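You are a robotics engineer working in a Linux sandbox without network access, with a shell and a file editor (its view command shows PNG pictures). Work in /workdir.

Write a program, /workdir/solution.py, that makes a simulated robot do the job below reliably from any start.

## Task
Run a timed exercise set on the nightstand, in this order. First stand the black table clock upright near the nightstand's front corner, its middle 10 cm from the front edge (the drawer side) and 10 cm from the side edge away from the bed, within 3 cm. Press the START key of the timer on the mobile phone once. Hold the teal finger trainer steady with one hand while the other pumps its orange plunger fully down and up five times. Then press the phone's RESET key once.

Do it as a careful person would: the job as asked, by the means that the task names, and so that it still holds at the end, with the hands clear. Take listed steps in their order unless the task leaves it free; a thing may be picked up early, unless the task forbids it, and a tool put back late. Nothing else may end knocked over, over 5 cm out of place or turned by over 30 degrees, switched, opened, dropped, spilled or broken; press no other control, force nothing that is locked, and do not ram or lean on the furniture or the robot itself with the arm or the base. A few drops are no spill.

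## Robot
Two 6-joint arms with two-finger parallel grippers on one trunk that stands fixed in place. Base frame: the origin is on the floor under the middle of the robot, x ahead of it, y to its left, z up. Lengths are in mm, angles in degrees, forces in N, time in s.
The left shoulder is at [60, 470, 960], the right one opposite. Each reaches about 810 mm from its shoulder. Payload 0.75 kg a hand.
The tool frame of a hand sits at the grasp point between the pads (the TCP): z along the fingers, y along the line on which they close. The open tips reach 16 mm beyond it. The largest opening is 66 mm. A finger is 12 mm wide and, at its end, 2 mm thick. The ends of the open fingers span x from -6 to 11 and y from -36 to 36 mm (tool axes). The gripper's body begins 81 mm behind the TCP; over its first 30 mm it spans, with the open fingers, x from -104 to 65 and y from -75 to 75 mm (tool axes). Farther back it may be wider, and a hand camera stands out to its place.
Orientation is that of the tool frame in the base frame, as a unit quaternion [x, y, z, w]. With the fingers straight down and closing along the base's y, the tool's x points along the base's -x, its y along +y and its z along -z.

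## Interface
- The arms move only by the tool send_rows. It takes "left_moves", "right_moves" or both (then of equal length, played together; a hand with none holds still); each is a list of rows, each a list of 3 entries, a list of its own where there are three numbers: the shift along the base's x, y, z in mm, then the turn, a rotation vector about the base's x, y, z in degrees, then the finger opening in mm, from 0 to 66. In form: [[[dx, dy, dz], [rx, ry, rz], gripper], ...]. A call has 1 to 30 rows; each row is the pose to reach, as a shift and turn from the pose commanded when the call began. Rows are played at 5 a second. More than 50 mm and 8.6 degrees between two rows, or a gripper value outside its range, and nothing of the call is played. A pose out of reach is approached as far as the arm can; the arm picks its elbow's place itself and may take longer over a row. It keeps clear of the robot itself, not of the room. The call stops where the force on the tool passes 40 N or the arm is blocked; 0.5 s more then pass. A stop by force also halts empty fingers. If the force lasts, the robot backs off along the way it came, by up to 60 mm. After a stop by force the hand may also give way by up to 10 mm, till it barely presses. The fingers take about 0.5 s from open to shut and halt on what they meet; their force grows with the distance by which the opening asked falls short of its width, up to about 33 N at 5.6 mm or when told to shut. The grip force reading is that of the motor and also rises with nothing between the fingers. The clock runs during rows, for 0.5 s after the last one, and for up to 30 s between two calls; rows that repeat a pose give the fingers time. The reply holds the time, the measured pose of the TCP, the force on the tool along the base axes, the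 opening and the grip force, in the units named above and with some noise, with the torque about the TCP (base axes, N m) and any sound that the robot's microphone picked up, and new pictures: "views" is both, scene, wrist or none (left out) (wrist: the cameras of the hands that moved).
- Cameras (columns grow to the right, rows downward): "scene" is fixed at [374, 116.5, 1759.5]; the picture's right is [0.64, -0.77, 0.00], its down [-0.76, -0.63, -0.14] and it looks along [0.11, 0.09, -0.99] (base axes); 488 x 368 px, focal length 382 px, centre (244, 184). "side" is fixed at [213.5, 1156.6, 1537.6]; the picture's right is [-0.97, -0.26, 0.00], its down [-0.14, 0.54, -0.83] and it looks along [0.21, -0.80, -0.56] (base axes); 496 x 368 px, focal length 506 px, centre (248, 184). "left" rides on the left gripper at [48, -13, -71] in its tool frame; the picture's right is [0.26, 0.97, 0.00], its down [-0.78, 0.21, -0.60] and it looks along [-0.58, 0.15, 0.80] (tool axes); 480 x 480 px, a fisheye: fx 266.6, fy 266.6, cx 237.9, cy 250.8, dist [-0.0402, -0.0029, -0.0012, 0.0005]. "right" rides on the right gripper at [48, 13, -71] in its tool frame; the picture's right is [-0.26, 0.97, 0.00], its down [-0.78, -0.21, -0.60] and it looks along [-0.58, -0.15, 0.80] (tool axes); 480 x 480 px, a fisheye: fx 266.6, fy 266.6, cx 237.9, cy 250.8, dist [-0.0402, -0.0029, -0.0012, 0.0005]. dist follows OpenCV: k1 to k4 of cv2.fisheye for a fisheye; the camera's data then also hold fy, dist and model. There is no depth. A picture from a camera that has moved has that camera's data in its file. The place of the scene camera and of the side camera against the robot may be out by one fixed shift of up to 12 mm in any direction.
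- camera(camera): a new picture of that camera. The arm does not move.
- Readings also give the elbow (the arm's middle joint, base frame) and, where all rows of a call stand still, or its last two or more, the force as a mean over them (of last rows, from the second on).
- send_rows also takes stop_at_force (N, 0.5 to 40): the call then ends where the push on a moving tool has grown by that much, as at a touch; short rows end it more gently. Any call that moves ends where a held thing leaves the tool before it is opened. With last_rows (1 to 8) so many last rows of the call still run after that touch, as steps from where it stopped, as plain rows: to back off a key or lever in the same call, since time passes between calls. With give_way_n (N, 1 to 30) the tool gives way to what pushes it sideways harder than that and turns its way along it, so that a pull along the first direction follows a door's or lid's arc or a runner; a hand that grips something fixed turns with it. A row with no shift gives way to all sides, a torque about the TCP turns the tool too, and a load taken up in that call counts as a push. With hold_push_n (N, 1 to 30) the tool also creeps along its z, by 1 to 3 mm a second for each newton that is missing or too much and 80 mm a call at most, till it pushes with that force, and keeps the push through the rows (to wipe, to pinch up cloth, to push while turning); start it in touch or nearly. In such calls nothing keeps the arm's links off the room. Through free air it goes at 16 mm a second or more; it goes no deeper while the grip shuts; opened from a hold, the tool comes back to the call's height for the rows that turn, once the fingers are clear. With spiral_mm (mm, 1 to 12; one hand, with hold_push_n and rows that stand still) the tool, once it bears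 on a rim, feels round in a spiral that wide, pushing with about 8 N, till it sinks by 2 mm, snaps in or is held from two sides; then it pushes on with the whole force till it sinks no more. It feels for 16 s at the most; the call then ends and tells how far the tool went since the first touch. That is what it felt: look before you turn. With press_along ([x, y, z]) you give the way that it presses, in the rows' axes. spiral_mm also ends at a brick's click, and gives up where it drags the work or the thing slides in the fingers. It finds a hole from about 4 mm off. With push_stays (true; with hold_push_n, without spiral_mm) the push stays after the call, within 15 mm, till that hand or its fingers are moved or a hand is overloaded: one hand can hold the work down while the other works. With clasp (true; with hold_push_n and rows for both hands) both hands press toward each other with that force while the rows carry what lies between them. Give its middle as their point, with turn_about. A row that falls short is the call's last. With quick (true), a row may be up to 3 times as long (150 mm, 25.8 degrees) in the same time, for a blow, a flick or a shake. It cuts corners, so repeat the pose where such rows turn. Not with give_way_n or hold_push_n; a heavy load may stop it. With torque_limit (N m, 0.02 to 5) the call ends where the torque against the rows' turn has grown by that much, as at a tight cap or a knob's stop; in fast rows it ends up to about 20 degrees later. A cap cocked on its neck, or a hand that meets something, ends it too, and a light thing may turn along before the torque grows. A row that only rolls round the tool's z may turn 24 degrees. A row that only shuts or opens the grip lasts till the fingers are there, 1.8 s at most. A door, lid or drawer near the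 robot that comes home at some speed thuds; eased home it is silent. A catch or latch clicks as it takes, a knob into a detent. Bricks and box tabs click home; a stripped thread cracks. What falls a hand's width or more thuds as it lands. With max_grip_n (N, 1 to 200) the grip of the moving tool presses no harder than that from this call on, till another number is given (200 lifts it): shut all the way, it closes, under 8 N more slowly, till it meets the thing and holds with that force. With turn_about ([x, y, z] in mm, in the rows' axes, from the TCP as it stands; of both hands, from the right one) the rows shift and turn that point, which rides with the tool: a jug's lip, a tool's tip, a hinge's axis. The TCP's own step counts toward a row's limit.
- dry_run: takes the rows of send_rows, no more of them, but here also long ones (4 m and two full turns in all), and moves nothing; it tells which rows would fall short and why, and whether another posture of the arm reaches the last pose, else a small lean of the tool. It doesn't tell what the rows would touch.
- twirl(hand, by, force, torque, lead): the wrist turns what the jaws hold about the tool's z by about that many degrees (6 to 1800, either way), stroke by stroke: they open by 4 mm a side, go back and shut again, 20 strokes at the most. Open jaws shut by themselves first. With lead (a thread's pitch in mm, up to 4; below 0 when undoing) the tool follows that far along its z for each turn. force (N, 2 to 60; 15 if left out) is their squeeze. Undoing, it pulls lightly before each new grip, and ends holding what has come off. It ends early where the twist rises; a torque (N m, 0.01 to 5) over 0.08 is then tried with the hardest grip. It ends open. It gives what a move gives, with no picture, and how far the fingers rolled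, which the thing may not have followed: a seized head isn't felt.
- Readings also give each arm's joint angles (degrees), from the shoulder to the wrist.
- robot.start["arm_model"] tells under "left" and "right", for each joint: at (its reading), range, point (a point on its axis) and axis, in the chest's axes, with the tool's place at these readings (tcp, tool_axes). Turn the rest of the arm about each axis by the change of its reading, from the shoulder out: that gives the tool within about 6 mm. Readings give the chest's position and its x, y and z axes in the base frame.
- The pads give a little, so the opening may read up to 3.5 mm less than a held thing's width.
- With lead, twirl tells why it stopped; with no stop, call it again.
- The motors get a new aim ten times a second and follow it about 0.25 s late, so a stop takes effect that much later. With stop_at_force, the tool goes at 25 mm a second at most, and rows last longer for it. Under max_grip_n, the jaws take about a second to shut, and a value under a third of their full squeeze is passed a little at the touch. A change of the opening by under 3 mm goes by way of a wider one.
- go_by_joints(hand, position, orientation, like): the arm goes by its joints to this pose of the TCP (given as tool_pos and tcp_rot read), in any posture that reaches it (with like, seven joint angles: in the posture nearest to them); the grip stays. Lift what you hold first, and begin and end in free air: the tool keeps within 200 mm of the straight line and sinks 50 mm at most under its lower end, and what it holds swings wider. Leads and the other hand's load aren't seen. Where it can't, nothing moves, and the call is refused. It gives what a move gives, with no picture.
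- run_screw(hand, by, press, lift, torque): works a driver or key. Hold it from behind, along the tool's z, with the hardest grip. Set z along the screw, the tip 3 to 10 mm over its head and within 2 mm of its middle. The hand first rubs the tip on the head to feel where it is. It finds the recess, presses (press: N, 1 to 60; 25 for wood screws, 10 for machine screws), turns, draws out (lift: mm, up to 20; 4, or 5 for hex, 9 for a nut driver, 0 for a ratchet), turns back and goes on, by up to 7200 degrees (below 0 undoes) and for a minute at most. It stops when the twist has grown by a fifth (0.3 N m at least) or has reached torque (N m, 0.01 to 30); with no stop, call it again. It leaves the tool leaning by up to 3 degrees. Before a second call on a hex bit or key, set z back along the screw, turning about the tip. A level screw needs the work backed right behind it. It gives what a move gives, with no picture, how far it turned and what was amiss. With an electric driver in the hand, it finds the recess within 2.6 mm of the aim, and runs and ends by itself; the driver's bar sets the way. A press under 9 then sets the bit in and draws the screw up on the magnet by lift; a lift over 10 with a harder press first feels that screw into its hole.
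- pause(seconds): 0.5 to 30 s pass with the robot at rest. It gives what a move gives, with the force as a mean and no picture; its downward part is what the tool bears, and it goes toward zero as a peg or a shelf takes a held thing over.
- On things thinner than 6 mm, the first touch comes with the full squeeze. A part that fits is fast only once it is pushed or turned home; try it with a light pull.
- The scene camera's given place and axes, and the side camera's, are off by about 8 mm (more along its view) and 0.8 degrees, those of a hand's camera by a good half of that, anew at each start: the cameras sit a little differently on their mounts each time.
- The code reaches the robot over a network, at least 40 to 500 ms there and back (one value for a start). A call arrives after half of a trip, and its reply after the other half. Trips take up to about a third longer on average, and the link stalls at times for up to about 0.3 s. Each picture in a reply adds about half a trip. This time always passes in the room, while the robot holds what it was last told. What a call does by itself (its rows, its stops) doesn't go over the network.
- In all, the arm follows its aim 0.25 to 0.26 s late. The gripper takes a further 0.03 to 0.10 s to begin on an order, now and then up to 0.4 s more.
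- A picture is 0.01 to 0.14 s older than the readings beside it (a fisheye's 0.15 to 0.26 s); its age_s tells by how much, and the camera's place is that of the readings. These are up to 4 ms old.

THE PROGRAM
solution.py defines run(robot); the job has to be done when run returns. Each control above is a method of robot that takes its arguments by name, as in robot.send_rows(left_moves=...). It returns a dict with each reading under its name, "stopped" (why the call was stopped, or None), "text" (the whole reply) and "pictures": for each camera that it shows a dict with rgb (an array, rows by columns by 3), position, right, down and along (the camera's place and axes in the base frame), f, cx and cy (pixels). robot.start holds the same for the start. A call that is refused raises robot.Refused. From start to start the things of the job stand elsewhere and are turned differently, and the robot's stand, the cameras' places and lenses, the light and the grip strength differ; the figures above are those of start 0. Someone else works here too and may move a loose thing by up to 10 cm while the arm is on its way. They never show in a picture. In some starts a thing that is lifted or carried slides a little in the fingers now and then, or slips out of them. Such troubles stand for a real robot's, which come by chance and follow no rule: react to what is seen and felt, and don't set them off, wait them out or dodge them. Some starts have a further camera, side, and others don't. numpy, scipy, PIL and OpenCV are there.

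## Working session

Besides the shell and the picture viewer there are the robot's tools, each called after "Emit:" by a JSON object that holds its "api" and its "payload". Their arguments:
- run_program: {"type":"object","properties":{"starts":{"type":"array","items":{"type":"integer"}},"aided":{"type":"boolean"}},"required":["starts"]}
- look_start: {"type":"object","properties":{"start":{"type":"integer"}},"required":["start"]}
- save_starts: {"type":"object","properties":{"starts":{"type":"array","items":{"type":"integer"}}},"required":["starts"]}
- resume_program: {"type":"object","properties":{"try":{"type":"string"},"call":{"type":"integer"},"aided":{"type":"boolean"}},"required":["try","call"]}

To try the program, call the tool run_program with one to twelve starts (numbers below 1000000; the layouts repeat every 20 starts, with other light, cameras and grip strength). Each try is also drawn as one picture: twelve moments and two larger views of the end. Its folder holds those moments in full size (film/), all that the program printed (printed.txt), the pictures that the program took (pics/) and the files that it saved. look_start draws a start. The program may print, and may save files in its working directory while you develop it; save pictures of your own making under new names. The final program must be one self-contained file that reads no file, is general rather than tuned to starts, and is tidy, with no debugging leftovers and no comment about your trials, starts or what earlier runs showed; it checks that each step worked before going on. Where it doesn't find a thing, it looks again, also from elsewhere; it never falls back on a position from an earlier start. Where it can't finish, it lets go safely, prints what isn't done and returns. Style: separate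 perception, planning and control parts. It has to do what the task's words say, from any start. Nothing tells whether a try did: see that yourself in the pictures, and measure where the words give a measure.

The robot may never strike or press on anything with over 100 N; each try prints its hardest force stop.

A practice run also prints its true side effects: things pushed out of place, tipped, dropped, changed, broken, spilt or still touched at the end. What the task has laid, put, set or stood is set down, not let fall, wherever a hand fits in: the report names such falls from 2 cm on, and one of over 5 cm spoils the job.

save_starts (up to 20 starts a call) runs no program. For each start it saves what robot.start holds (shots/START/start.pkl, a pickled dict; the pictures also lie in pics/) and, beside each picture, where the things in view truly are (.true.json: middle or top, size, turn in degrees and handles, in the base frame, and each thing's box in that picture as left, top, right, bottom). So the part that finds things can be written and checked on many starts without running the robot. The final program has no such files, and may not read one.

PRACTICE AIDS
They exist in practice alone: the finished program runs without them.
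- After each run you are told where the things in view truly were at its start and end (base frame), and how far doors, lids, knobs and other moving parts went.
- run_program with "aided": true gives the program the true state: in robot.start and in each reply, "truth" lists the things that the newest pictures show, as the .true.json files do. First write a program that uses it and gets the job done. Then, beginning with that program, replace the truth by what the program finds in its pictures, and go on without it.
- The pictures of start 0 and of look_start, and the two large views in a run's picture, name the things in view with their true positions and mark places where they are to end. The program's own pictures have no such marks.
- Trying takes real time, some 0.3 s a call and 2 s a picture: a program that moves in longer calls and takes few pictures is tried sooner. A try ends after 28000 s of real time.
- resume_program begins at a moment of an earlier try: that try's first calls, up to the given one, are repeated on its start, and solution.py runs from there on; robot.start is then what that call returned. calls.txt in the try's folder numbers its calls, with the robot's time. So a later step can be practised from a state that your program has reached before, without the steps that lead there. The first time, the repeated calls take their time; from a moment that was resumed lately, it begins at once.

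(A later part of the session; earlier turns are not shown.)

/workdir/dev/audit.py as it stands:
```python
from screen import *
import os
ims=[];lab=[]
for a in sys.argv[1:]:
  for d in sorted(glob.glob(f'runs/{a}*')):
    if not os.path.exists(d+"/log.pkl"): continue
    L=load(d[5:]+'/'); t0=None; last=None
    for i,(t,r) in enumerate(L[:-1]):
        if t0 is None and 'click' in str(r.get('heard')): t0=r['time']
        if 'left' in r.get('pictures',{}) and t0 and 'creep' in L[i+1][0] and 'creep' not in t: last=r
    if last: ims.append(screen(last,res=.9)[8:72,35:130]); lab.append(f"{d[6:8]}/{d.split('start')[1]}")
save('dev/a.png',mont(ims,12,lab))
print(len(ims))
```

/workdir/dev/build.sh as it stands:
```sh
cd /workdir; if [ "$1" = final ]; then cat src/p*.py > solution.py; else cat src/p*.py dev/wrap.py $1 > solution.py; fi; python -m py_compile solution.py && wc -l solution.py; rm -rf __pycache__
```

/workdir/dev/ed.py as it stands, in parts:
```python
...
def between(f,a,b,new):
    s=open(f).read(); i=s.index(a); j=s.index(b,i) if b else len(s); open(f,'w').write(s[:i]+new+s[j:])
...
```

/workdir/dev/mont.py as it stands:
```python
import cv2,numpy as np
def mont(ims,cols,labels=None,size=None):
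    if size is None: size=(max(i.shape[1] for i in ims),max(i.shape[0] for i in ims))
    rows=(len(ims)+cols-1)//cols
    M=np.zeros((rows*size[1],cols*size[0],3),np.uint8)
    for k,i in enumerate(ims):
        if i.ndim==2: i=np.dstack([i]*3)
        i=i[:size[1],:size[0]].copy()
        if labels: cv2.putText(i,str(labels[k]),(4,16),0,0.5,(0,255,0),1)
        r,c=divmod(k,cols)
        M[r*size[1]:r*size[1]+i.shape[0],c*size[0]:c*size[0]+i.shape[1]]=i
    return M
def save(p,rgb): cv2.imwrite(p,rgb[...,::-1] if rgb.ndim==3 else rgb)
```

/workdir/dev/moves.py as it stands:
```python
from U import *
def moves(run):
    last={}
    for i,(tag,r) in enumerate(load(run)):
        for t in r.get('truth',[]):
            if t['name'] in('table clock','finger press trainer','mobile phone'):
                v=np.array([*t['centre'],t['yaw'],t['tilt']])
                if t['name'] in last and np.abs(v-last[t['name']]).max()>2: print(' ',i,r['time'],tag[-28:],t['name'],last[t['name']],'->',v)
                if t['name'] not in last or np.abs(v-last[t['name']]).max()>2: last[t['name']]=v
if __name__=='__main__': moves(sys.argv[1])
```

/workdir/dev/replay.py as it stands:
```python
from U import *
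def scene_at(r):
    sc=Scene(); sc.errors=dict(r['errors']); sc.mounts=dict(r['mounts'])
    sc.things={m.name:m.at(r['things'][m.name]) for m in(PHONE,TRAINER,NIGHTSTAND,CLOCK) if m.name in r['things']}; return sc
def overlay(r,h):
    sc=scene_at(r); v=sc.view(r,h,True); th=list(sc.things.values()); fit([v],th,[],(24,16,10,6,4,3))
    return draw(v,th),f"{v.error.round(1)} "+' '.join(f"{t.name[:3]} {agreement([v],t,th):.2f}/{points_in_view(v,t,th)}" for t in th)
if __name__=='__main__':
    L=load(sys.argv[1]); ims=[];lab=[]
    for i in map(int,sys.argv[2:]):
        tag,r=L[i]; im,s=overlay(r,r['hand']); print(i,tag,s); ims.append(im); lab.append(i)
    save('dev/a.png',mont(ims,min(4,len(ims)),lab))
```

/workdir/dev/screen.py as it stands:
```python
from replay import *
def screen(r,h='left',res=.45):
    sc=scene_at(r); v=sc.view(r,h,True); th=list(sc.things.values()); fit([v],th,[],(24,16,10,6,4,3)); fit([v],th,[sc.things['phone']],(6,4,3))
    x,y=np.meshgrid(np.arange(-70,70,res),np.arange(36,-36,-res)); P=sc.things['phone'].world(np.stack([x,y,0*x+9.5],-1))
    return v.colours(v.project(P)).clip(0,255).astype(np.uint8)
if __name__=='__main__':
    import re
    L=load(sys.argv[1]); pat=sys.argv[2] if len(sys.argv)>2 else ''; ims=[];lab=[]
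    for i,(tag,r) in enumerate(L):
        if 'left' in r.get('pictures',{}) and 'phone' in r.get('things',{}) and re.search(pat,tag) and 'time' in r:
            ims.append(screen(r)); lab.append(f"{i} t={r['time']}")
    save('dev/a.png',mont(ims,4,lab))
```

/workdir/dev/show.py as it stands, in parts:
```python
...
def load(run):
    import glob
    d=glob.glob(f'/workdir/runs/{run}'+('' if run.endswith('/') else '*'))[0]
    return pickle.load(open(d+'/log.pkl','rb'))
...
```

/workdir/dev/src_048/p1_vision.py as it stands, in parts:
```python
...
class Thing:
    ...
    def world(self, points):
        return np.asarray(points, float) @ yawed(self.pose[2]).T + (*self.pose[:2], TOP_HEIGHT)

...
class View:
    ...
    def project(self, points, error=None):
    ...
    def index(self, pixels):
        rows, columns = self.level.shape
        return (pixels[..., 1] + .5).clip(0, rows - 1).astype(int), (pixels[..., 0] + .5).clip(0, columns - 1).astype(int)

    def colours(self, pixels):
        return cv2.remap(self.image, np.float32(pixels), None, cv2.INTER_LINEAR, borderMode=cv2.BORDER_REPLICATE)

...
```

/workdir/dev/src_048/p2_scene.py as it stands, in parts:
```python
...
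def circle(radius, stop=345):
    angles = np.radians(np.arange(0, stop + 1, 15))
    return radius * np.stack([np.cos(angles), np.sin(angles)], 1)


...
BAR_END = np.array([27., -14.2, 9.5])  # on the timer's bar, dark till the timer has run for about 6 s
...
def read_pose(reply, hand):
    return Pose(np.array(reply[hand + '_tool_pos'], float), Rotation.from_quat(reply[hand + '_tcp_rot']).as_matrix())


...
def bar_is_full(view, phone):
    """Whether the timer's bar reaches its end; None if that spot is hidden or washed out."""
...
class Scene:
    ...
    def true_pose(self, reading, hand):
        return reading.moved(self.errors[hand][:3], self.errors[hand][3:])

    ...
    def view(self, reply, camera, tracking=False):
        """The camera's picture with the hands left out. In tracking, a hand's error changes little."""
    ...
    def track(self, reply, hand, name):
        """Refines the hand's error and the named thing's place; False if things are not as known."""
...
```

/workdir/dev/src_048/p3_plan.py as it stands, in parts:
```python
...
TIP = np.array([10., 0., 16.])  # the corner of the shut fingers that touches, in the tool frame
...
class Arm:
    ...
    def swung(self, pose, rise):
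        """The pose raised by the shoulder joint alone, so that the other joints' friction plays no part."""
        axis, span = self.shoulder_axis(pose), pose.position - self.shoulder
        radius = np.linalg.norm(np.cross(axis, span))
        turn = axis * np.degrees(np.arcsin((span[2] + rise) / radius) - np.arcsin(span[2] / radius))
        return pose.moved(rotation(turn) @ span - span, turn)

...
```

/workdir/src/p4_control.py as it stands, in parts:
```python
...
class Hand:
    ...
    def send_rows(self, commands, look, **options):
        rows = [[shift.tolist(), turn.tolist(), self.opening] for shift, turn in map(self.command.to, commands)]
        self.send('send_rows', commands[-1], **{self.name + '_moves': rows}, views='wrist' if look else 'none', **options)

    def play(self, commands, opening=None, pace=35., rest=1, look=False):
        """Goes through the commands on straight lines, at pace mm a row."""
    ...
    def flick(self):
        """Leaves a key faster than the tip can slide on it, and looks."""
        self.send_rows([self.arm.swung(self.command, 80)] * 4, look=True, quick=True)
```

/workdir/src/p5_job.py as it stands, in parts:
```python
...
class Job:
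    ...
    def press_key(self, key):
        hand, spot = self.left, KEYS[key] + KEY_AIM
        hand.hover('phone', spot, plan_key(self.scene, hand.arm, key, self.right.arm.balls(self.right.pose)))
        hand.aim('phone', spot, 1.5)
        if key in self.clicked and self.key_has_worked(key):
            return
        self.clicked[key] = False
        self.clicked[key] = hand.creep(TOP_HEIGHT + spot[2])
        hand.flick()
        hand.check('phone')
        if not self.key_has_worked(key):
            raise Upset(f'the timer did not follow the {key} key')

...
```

```bash
cd /workdir; python dev/log.py 049_start134/ 2>&1 | head -30 | tail -18 | cut -c1-330; python dev/moves.py 049_start134/ | tail -20; cat dev/log.py dev/sum.py dev/show.py
```

```text
17 38.5 approac/send_ro r 460.0 -86.9 812.8 |-1 -3 -6 |F-8 -9 6 g66    P
18 41.0 approac/send_ro r 520.3 -49.2 769.1 |-1 -3 -7 |F-12 -10 8 g66    
19 43.0 grip_cl/send_ro r 520.7 -49.1 769.0 |-1 -3 -7 |F-9 -10 6 g48    
20 45.5 swing/send_ro r 533.5 -35.1 855.2 |-3 -4 -41 |F9 10 -13 g48    P
21 48.3 <lambda/send_ro r 436.3 112.2 870.1 |57 -87 -26 |F10 18 -9 g0 thud stopped in row 10 (right hand): the held thing left the tool; the commanded pose is now th  
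22 50.2 release/send_ro r 437.8 109.4 869.9 |1 -4 -20 |F4 8 -9 g66    
23 51.7 release/send_ro r 384.8 60.1 923.7 |3 -2 -13 |F7 15 -6 g66    
24 52.7 look_ar/travelJ l 288.2 370.2 1043.6 |-2 1 -6 |F-3 3 -6 g66    
25 53.9 travel/send_ro l 288.5 370.0 1043.8 |-2 1 -6 |F-3 3 -4 g66    
26 56.5 look_ar/travelJ r 334.2 -85.2 1036.2 |-0 3 -23 |F1 1 -8 g66    
27 57.8 travel/send_ro r 334.7 -86.0 1037.0 |0 2 -22 |F1 3 -9 g66    
32 66.0 look_ar/travelJ l 391.6 332.4 1023.5 |-3 2 -6 |F-12 3 -6 g66    
33 67.3 travel/send_ro l 392.6 332.1 1023.3 |-2 2 -6 |F-10 3 -6 g66    
34 68.4 look_ar/travelJ r 373.2 -66.6 1011.1 |-4 -3 -8 |F-9 -12 -3 g66    
35 69.6 travel/send_ro r 373.9 -66.1 1011.3 |-4 -2 -8 |F-9 -11 -2 g66    
40 78.1 look_ar/travelJ l 254.7 270.0 1074.9 |1 -1 -4 |F7 -5 7 g66    
41 79.3 travel/send_ro l 254.5 269.8 1074.7 |1 -1 -5 |F6 -5 6 g66    
42 81.3 look_ar/travelJ r 396.2 -133.2 1059.7 |3 3 -19 |F7 7 -1 g66    
  20 45.5 lambda>/lift/swing/send_rows table clock [ 515.  -60.  802. -149.    0.] -> [ 526.  -48.  887. -149.    8.]
  21 48.3 ve_loaded/<lambda>/send_rows table clock [ 526.  -48.  887. -149.    8.] -> [ 167. -341.   50.   -2.   94.]
  22 50.2 lock/release_clock/send_rows table clock [ 167. -341.   50.   -2.   94.] -> [ 117. -381.   44.   31.   92.]
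from U import *
def show(run,pat='',lo=0,hi=999):
    import re
    for i,(tag,r) in enumerate(load(run)):
        if 'hand' not in r or not re.search(pat,tag) or not lo<=i<=hi: continue
        h=r['hand']; p=read_pose(r,h); e=r['errors'][h] if 'errors' in r else np.zeros(6); tp=p.moved(e[:3],e[3:]); c=Pose(*r['cmd']); d,w=c.to(p)
        f=lambda v,k=1:' '.join(f'{x:.{k}f}' for x in v)
        now=[f"{t['name'].split()[1][:3]}={t['now']}" for t in r.get('truth',[]) if t.get('now')]
        print(f"{i} {r['time']:.1f} {'/'.join(x[:7] for x in tag.split('/')[-2:])}{'J' if r.get('control')=='go_by_joints' else ''} {h[0]} {f(tp.world(TIP))} |{f(d,0)} |F{f(r[h+'_contact_force'],0)} g{r[h+'_finger_gap']:.0f}",r.get('heard') or '',*now,(r['stopped'] or '')[:90],'REACH' if 'out of reach' in r['text'] else '','P' if r.get('pictures') else '')
if __name__=='__main__': show(sys.argv[1],*sys.argv[2:3],*map(int,sys.argv[3:]))
"""One line a try: true clock miss, key landing, pump depths, moves of other things."""
from rep import *
import io, contextlib
for a in sys.argv[1:]:
    for d in sorted(glob.glob(f'runs/{a}*')):
        b=io.StringIO()
        with contextlib.redirect_stdout(b): report(d[5:]+'/')
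        s=b.getvalue()
        s=re.sub(r' park \S+','',s); s=re.sub(r' nudges 0','',s); s=re.sub(r' sunk \S+','',s); s=re.sub(r'clicks ','',s); s=re.sub(r' -0(?= )','',s); s=re.sub(r'\s*\n\s*',' | ',s.strip()); s=re.sub(r' +',' ',s)
        s=s.replace('the force on the tool passed its limit at','').replace('bottom','b').replace('START','S').replace('RESET','R').replace('key ','')
        print(s[4:])
import sys,pickle; sys.path.insert(0,'/workdir/dev')
from mont import *
def load(run):
    import glob
    d=glob.glob(f'/workdir/runs/{run}'+('' if run.endswith('/') else '*'))[0]
    return pickle.load(open(d+'/log.pkl','rb'))
def pics(run,cams=('left','right')):
    return [(tag,c,p,r) for tag,r in load(run) for c,p in r.get('pictures',{}).items() if c in cams]
def gam(im,g=0.7): return (255*(im/255.)**g).astype(np.uint8)
```

```bash
cd /workdir; ls runs | awk -F_ '{print $1}' | uniq -c | tail -26 | tr '\n' ';'; echo; grep -l "slipped\|slid by" runs/*/printed.txt | while read f; do echo "$f: $(grep -h 'slipped\|slid by' $f | tr '\n' ' ')"; done; grep -h Setback runs/04[3-9]*/printed.txt | sort | uniq -c; python dev/audit.py 049
```

```text
      1 024;      1 025;      6 026;     10 027;     10 028;     12 029;     10 030;     12 031;      6 032;      1 033;      1 034;      1 035;      1 036;     12 037;      1 038;      1 039;      1 040;      1 041;      1 042;     12 043;     12 044;     12 045;      1 046;     12 047;      1 048;     12 049;
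runs/029_start33/printed.txt: Setback: the clock slipped out of the fingers. 
runs/030_start42/printed.txt: Setback: the clock slipped out of the fingers. Setback: the clock slipped out of the fingers. 
runs/032_start24/printed.txt: Setback: the clock slid by 81 mm in the fingers. 
runs/032_start61/printed.txt: Setback: the clock slid by 67 mm in the fingers. 
runs/043_start88/printed.txt: Setback: the clock slid by 87 mm in the fingers. Setback: the clock slid by 63 mm in the fingers. 
runs/044_start108/printed.txt: Setback: the clock slid by 54 mm in the fingers. 
runs/045_start115/printed.txt: Setback: the clock slipped out of the fingers. 
runs/045_start33/printed.txt: Setback: the clock slid by 65 mm in the fingers. 
runs/047_start121/printed.txt: Setback: the clock slipped out of the fingers. 
runs/047_start124/printed.txt: Setback: the clock slid by 42 mm in the fingers. 
runs/049_start134/printed.txt: Setback: the clock slipped out of the fingers. 
      1 Setback: the clock slid by 42 mm in the fingers.
      1 Setback: the clock slid by 54 mm in the fingers.
      1 Setback: the clock slid by 63 mm in the fingers.
      1 Setback: the clock slid by 65 mm in the fingers.
      1 Setback: the clock slid by 87 mm in the fingers.
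      3 Setback: the clock slipped out of the fingers.
      1 Setback: the plunger did not go fully down.
      1 Setback: the timer did not follow the RESET key.
      4 Setback: the timer did not follow the START key.
      1 Setback: the trainer or a thing beside it is not where it was.
11
```

View /workdir/dev/a.png

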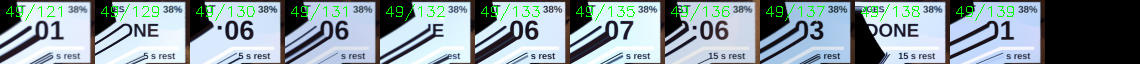

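```bash
cd /workdir; for r in 043 044 045 047 049; do echo $r $(python dev/sum.py $r | grep -o "bar [A-Za-z]*" | sort | uniq -c | tr '\n' ' '); done; cat dev/tbar3.py; cat dev/rep.py
```

```text
043 11 bar False 1 bar None 12 bar True
044 11 bar False 1 bar None 12 bar True
045 11 bar False 14 bar True
047 12 bar False 2 bar None 14 bar True
049 10 bar False 5 bar None 7 bar True
from replay import *
import os
import replay
G=replay.bar_is_full.__globals__
res={}; ends=[]
for a in sys.argv[1:]:
  for d in sorted(glob.glob(f'runs/{a}*')):
    if not os.path.exists(d+"/log.pkl"): continue
    L=load(d[5:]+'/'); n=0
    for i,(t,r) in enumerate(L[:-1]):
        if ('press_key/lift' in t or t=='keys/lift/swing') and 'left' in r.get('pictures',{}) and 'lift' not in L[i+1][0]:
            sc=scene_at(r); ok=sc.track(r,'left','phone'); v=sc.view(r,'left',True); ph=sc.things['phone']
            key='S' if ph.local(sc.true_pose(read_pose(L[i-1][1],'left'),'left').world(TIP))[1]<0 else 'R'
            out=[]
            for x in (31,28,27,26,24,22,20):
                G['BAR_END']=np.array([x,-14.2,9.5]); out.append({True:'F',False:'.',None:'?'}[bar_is_full(v,ph)])
            res.setdefault(key+' '+''.join(out),[]).append(d[6:8]+'/'+d.split('start')[1])
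for k in sorted(res): print(k,len(res[k]),res[k][:6])
from replay import *
import re
def now(r,name):
    v=[t['now'] for t in r.get('truth',[]) if name in t['name']]; return v[0] if v else None
def tip(r,h):
    e=r['errors'][h]; return read_pose(r,h).moved(e[:3],e[3:]).world(TIP)
def report(run):
    L=load(run); out=[run]; first=None
    F=max((np.linalg.norm(r[h+'_contact_force']),t.split('/')[-2:]) for t,r in L for h in HANDS)
    out.append(f"maxF {F[0]:.0f}@{F[1][0][:5]}")
    runs=[]
    for i,(t,r) in enumerate(L):
        if 'creep' in t:
            if 'creep' not in L[i-1][0]: runs.append([])
            runs[-1].append(i)
    for idx in runs:
        waits=[i for i in idx if 'wait' in L[i][0]]
        if not waits: out.append('\n  key: no wait'); continue
        ck=[i for i in idx if 'click' in str(L[i][1].get('heard'))]; j=idx[-1]+1
        while 'lift' in L[j+1][0]: j+=1
        n=sum(str(L[i][1].get('heard')).count('click') for i in idx); m=sum(str(L[i][1].get('heard')).count('click') for i in range(idx[-1]+1,j+1))
        r=L[ck[0] if ck else idx[-1]][1]; ph=PHONE.at(r['things']['phone']); p=ph.local(tip(r,'left')); key='START' if p[1]<0 else 'RESET'
        nudges=sum('swing' in L[i][0] for i in idx if i>waits[0])
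        sc=scene_at(L[j][1]); ok=sc.track(L[j][1],'left','phone'); full=sc.timer_is_full(L[j][1],'left')
        if key=='START' and first is None: first=r['time']
        e=L[idx[-1]][1]
        out.append(f"\n  {key} clicks {n}+{m} park {tip(L[waits[0]-1][1],'left')[2]-746.5:.1f} at{(p-KEYS[key]-(0,0,1)).round(1)} {r['time']-L[waits[0]-1][1]['time']:.0f}s nudges {nudges} sunk {tip(r,'left')[2]-tip(e,'left')[2]:.1f} key {now(r,key.lower())}->{now(e,key.lower())} bar {full}{'' if ok else ' UNTRACKED'}")
    P=[(t,r) for t,r in L if 'pump' in t]
    if P:
        seq=[now(r,'plunger') for t,r in P]
        out.append(f"\n  pump {' '.join('%g'%round(s,1) if s is not None else '%.0f'%tip(r,'left')[2] for s,(t,r) in zip(seq,P))} bottom {min(tip(r,'left')[2] for t,r in P):.1f} holdFz {min(r['right_contact_force'][2] for t,r in P):.0f}..{max(r['right_contact_force'][2] for t,r in P):.0f} z {tip(P[-1][1],'right')[2]:.0f} done {P[-1][1]['time']-(first or 0):.0f}s")
    for i,(t,r) in enumerate(L):
        if r.get('stopped') or 'out of reach' in r['text'] or (r.get('heard') and 'creep' not in t and 'press_key/lift' not in t): out.append(f"\n  ! {i} {t[-30:]} {str(r.get('stopped'))[:80]} {r.get('heard')} {'REACH' if 'out of reach' in r['text'] else ''}")
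    print(*out)
if __name__=='__main__':
    for a in sys.argv[1:]:
        for d in sorted(glob.glob(f'runs/{a}*')): report(d[5:]+'/')
```

```bash
cd /workdir; cat > dev/tflick.py <<'E'
from replay import *
ims=[]
for a in sys.argv[1:]:
  for d in sorted(glob.glob(f'runs/{a}*')):
    L=load(d[5:]+'/')
    for i,(t,r) in enumerate(L):
        if 'flick' in t and 'left' in r.get('pictures',{}):
            sc=scene_at(r); ok=sc.track(r,'left','phone'); v=sc.view(r,'left',True); ph=sc.things['phone']
            full=bar_is_full(v,ph)
            patch = np.stack(np.meshgrid(np.arange(-3.5, 3.6, .5), np.arange(-3, 3.1, .5), [0]), -1)[:, :, 0]
            px=v.project(ph.world(BAR_END+patch)); red=v.colours(px)[...,0]
            tip=sc.true_pose(read_pose(r,'left'),'left').world(TIP)[2]-745.5
            print(d[5:],full,'usable',v.usable[v.index(px)].mean().round(2),'red',red.min().round(),np.percentile(red.min(0),25).round(),red.max().round(),'tip',tip.round())
            if full is None or len(ims)<1:
                im=r['pictures']['left']['rgb'].copy(); im[v.usable==0]//=2
                c=px.mean((0,1)).astype(int); im=np.pad(im,((100,100),(100,100),(0,0)))[c[1]:c[1]+200,c[0]:c[0]+200]; im=cv2.resize(im,None,fx=2,fy=2)
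                for q in px[[0,0,-1,-1],[0,-1,0,-1]]: cv2.circle(im,tuple(((q-c+100)*2).astype(int).tolist()),1,(255,0,0),-1)
                ims.append(im)
while len(ims)%3: ims.append(ims[0]*0)
cv2.imwrite('dev/a.png',np.vstack([np.hstack(ims[k:k+3]) for k in range(0,len(ims),3)])[...,::-1])
E
python dev/tflick.py 049
```

```text
049_start121 None usable 1.0 red 251.0 252.0 255.0 tip 55.0
049_start121 True usable 1.0 red 51.0 53.0 238.0 tip 61.0
049_start129 False usable 1.0 red 240.0 241.0 255.0 tip 58.0
049_start129 True usable 1.0 red 58.0 59.0 255.0 tip 57.0
049_start130 False usable 1.0 red 209.0 209.0 248.0 tip 55.0
049_start130 True usable 1.0 red 40.0 42.0 236.0 tip 57.0
049_start131 False usable 1.0 red 208.0 208.0 240.0 tip 57.0
049_start131 None usable 0.92 red 35.0 36.0 202.0 tip 60.0
049_start132 False usable 1.0 red 198.0 199.0 235.0 tip 54.0
049_start132 None usable 0.03 red 31.0 31.0 212.0 tip 52.0Traceback (most recent call last):
  File "/workdir/dev/tflick.py", line 16, in <module>
    c=px.mean((0,1)).astype(int); im=np.pad(im,((100,100),(100,100),(0,0)))[c[1]:c[1]+200,c[0]:c[0]+200]; im=cv2.resize(im,None,fx=2,fy=2)
                                                                                                             ~~~~~~~~~~^^^^^^^^^^^^^^^^^^^
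cv2.error: OpenCV(4.12.0) /io/opencv/modules/imgproc/src/resize.cpp:4208: error: (-215:Assertion failed) !ssize.empty() in function 'resize'
```

View /workdir/dev/a.png

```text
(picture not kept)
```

```bash
cd /workdir; python - <<'E'
import sys; sys.path.insert(0,'dev'); from ed import *
between('dev/tflick.py',"                c=px.mean","                ims.append","                for q in px[[0,0,-1,-1],[0,-1,0,-1]]: cv2.circle(im,tuple(q.astype(int).tolist()),2,(255,0,0),-1)\n                print(px.mean((0,1)))\n")
E
python dev/tflick.py 049
```

```text
049_start121 None usable 1.0 red 251.0 252.0 255.0 tip 55.0
[297.16  49.81]
049_start121 True usable 1.0 red 51.0 53.0 238.0 tip 61.0
049_start129 False usable 1.0 red 240.0 241.0 255.0 tip 58.0
049_start129 True usable 1.0 red 58.0 59.0 255.0 tip 57.0
049_start130 False usable 1.0 red 209.0 209.0 248.0 tip 55.0
049_start130 True usable 1.0 red 40.0 42.0 236.0 tip 57.0
049_start131 False usable 1.0 red 208.0 208.0 240.0 tip 57.0
049_start131 None usable 0.92 red 35.0 36.0 202.0 tip 60.0
[234.19   8.63]
049_start132 False usable 1.0 red 198.0 199.0 235.0 tip 54.0
049_start132 None usable 0.03 red 31.0 31.0 212.0 tip 52.0
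[237.5   -5.19]
049_start133 False usable 1.0 red 235.0 236.0 255.0 tip 61.0
049_start133 None usable 0.98 red 33.0 34.0 207.0 tip 61.0
[231.66  10.2 ]
049_start135 False usable 1.0 red 213.0 214.0 254.0 tip 52.0
049_start135 True usable 1.0 red 39.0 39.0 217.0 tip 54.0
049_start136 False usable 1.0 red 214.0 214.0 235.0 tip 53.0
049_start136 True usable 1.0 red 54.0 55.0 209.0 tip 52.0
049_start137 False usable 1.0 red 178.0 179.0 220.0 tip 56.0
049_start137 True usable 1.0 red 25.0 25.0 169.0 tip 55.0
049_start138 False usable 1.0 red 208.0 209.0 235.0 tip 51.0
049_start138 True usable 1.0 red 44.0 45.0 213.0 tip 53.0
049_start139 False usable 1.0 red 217.0 217.0 255.0 tip 56.0
049_start139 None usable 0.82 red 34.0 35.0 214.0 tip 58.0
[218.48   6.83]
```

View /workdir/dev/a.png

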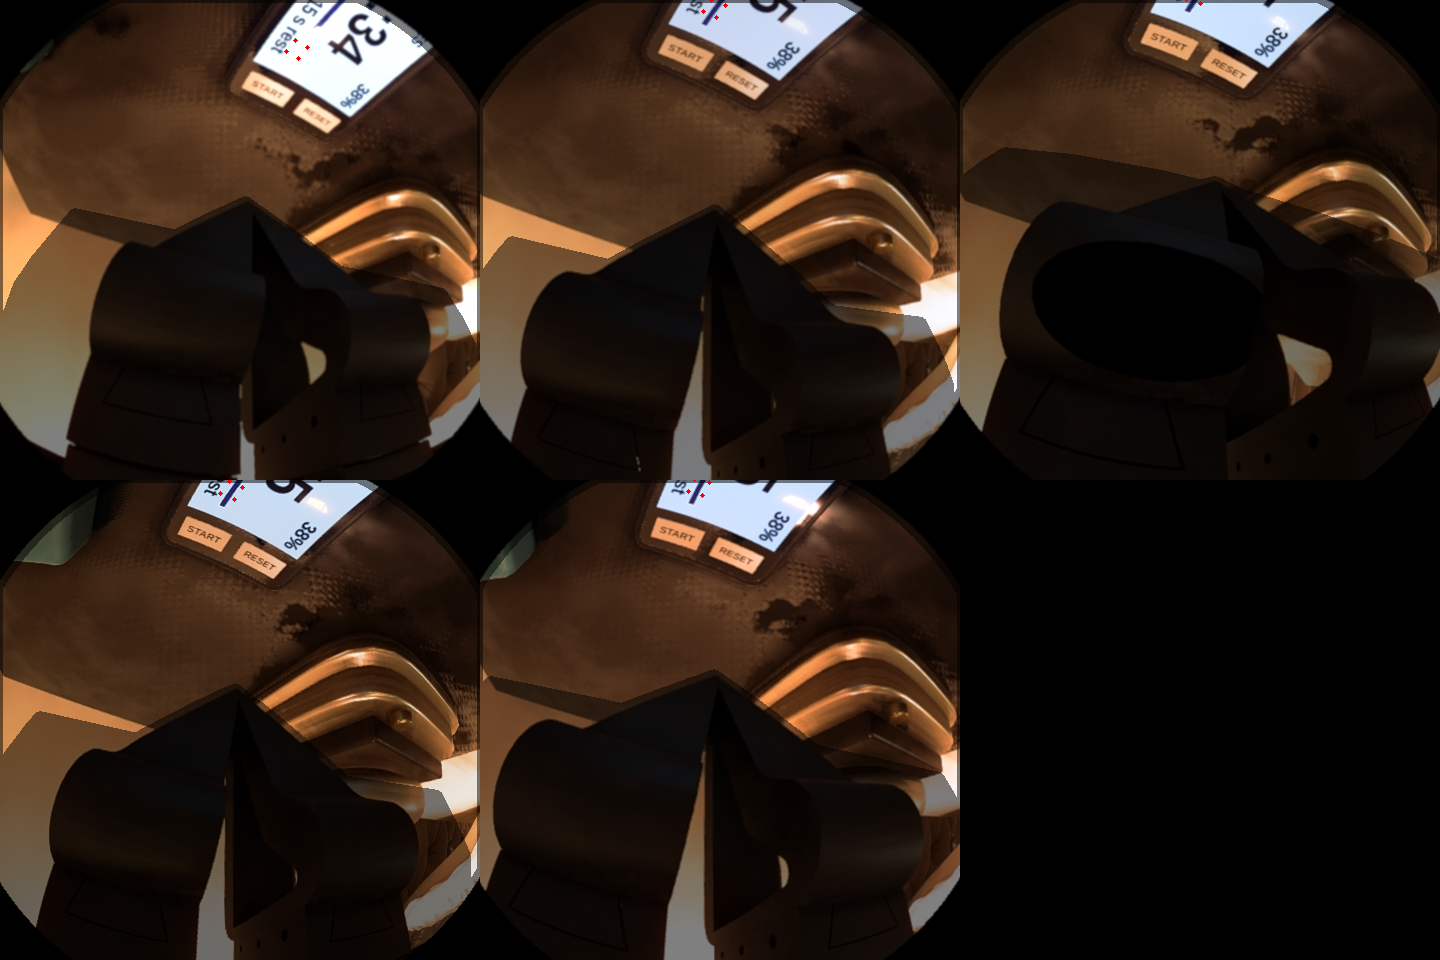

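```bash
cd /workdir; python - <<'E'
import sys; sys.path.insert(0,'dev'); from ed import *
sub(P4, '''        """Leaves a key faster than the tip can slide on it, and looks."""
        self.send_rows([self.arm.swung(self.command, 80)] * 4, look=True, quick=True)
''', '''        """Leaves a key faster than the tip can slide on it."""
        self.send_rows([self.arm.swung(self.command, 80)] * 2, look=False, quick=True)
''')
sub(P5, '''        self.clicked[key] = False
''', '''        hovering, self.clicked[key] = hand.command, False
''')
sub(P5, '''        hand.flick()
''', '''        hand.flick()
        hand.play([hovering], rest=2, look=True)
''')
sub('dev/rep.py', "while 'lift' in L[j+1][0]: j+=1", "while 'lift' in L[j+1][0] or not L[j][1].get('pictures'): j+=1")
E
sh dev/build.sh; awk '{ if (length($0)>130) print FILENAME": "FNR": "length($0) }' src/*.py
```

```text
1349 solution.py
src/p2_scene.py: 106: 135
src/p3_plan.py: 118: 133
src/p5_job.py: 115: 136
```

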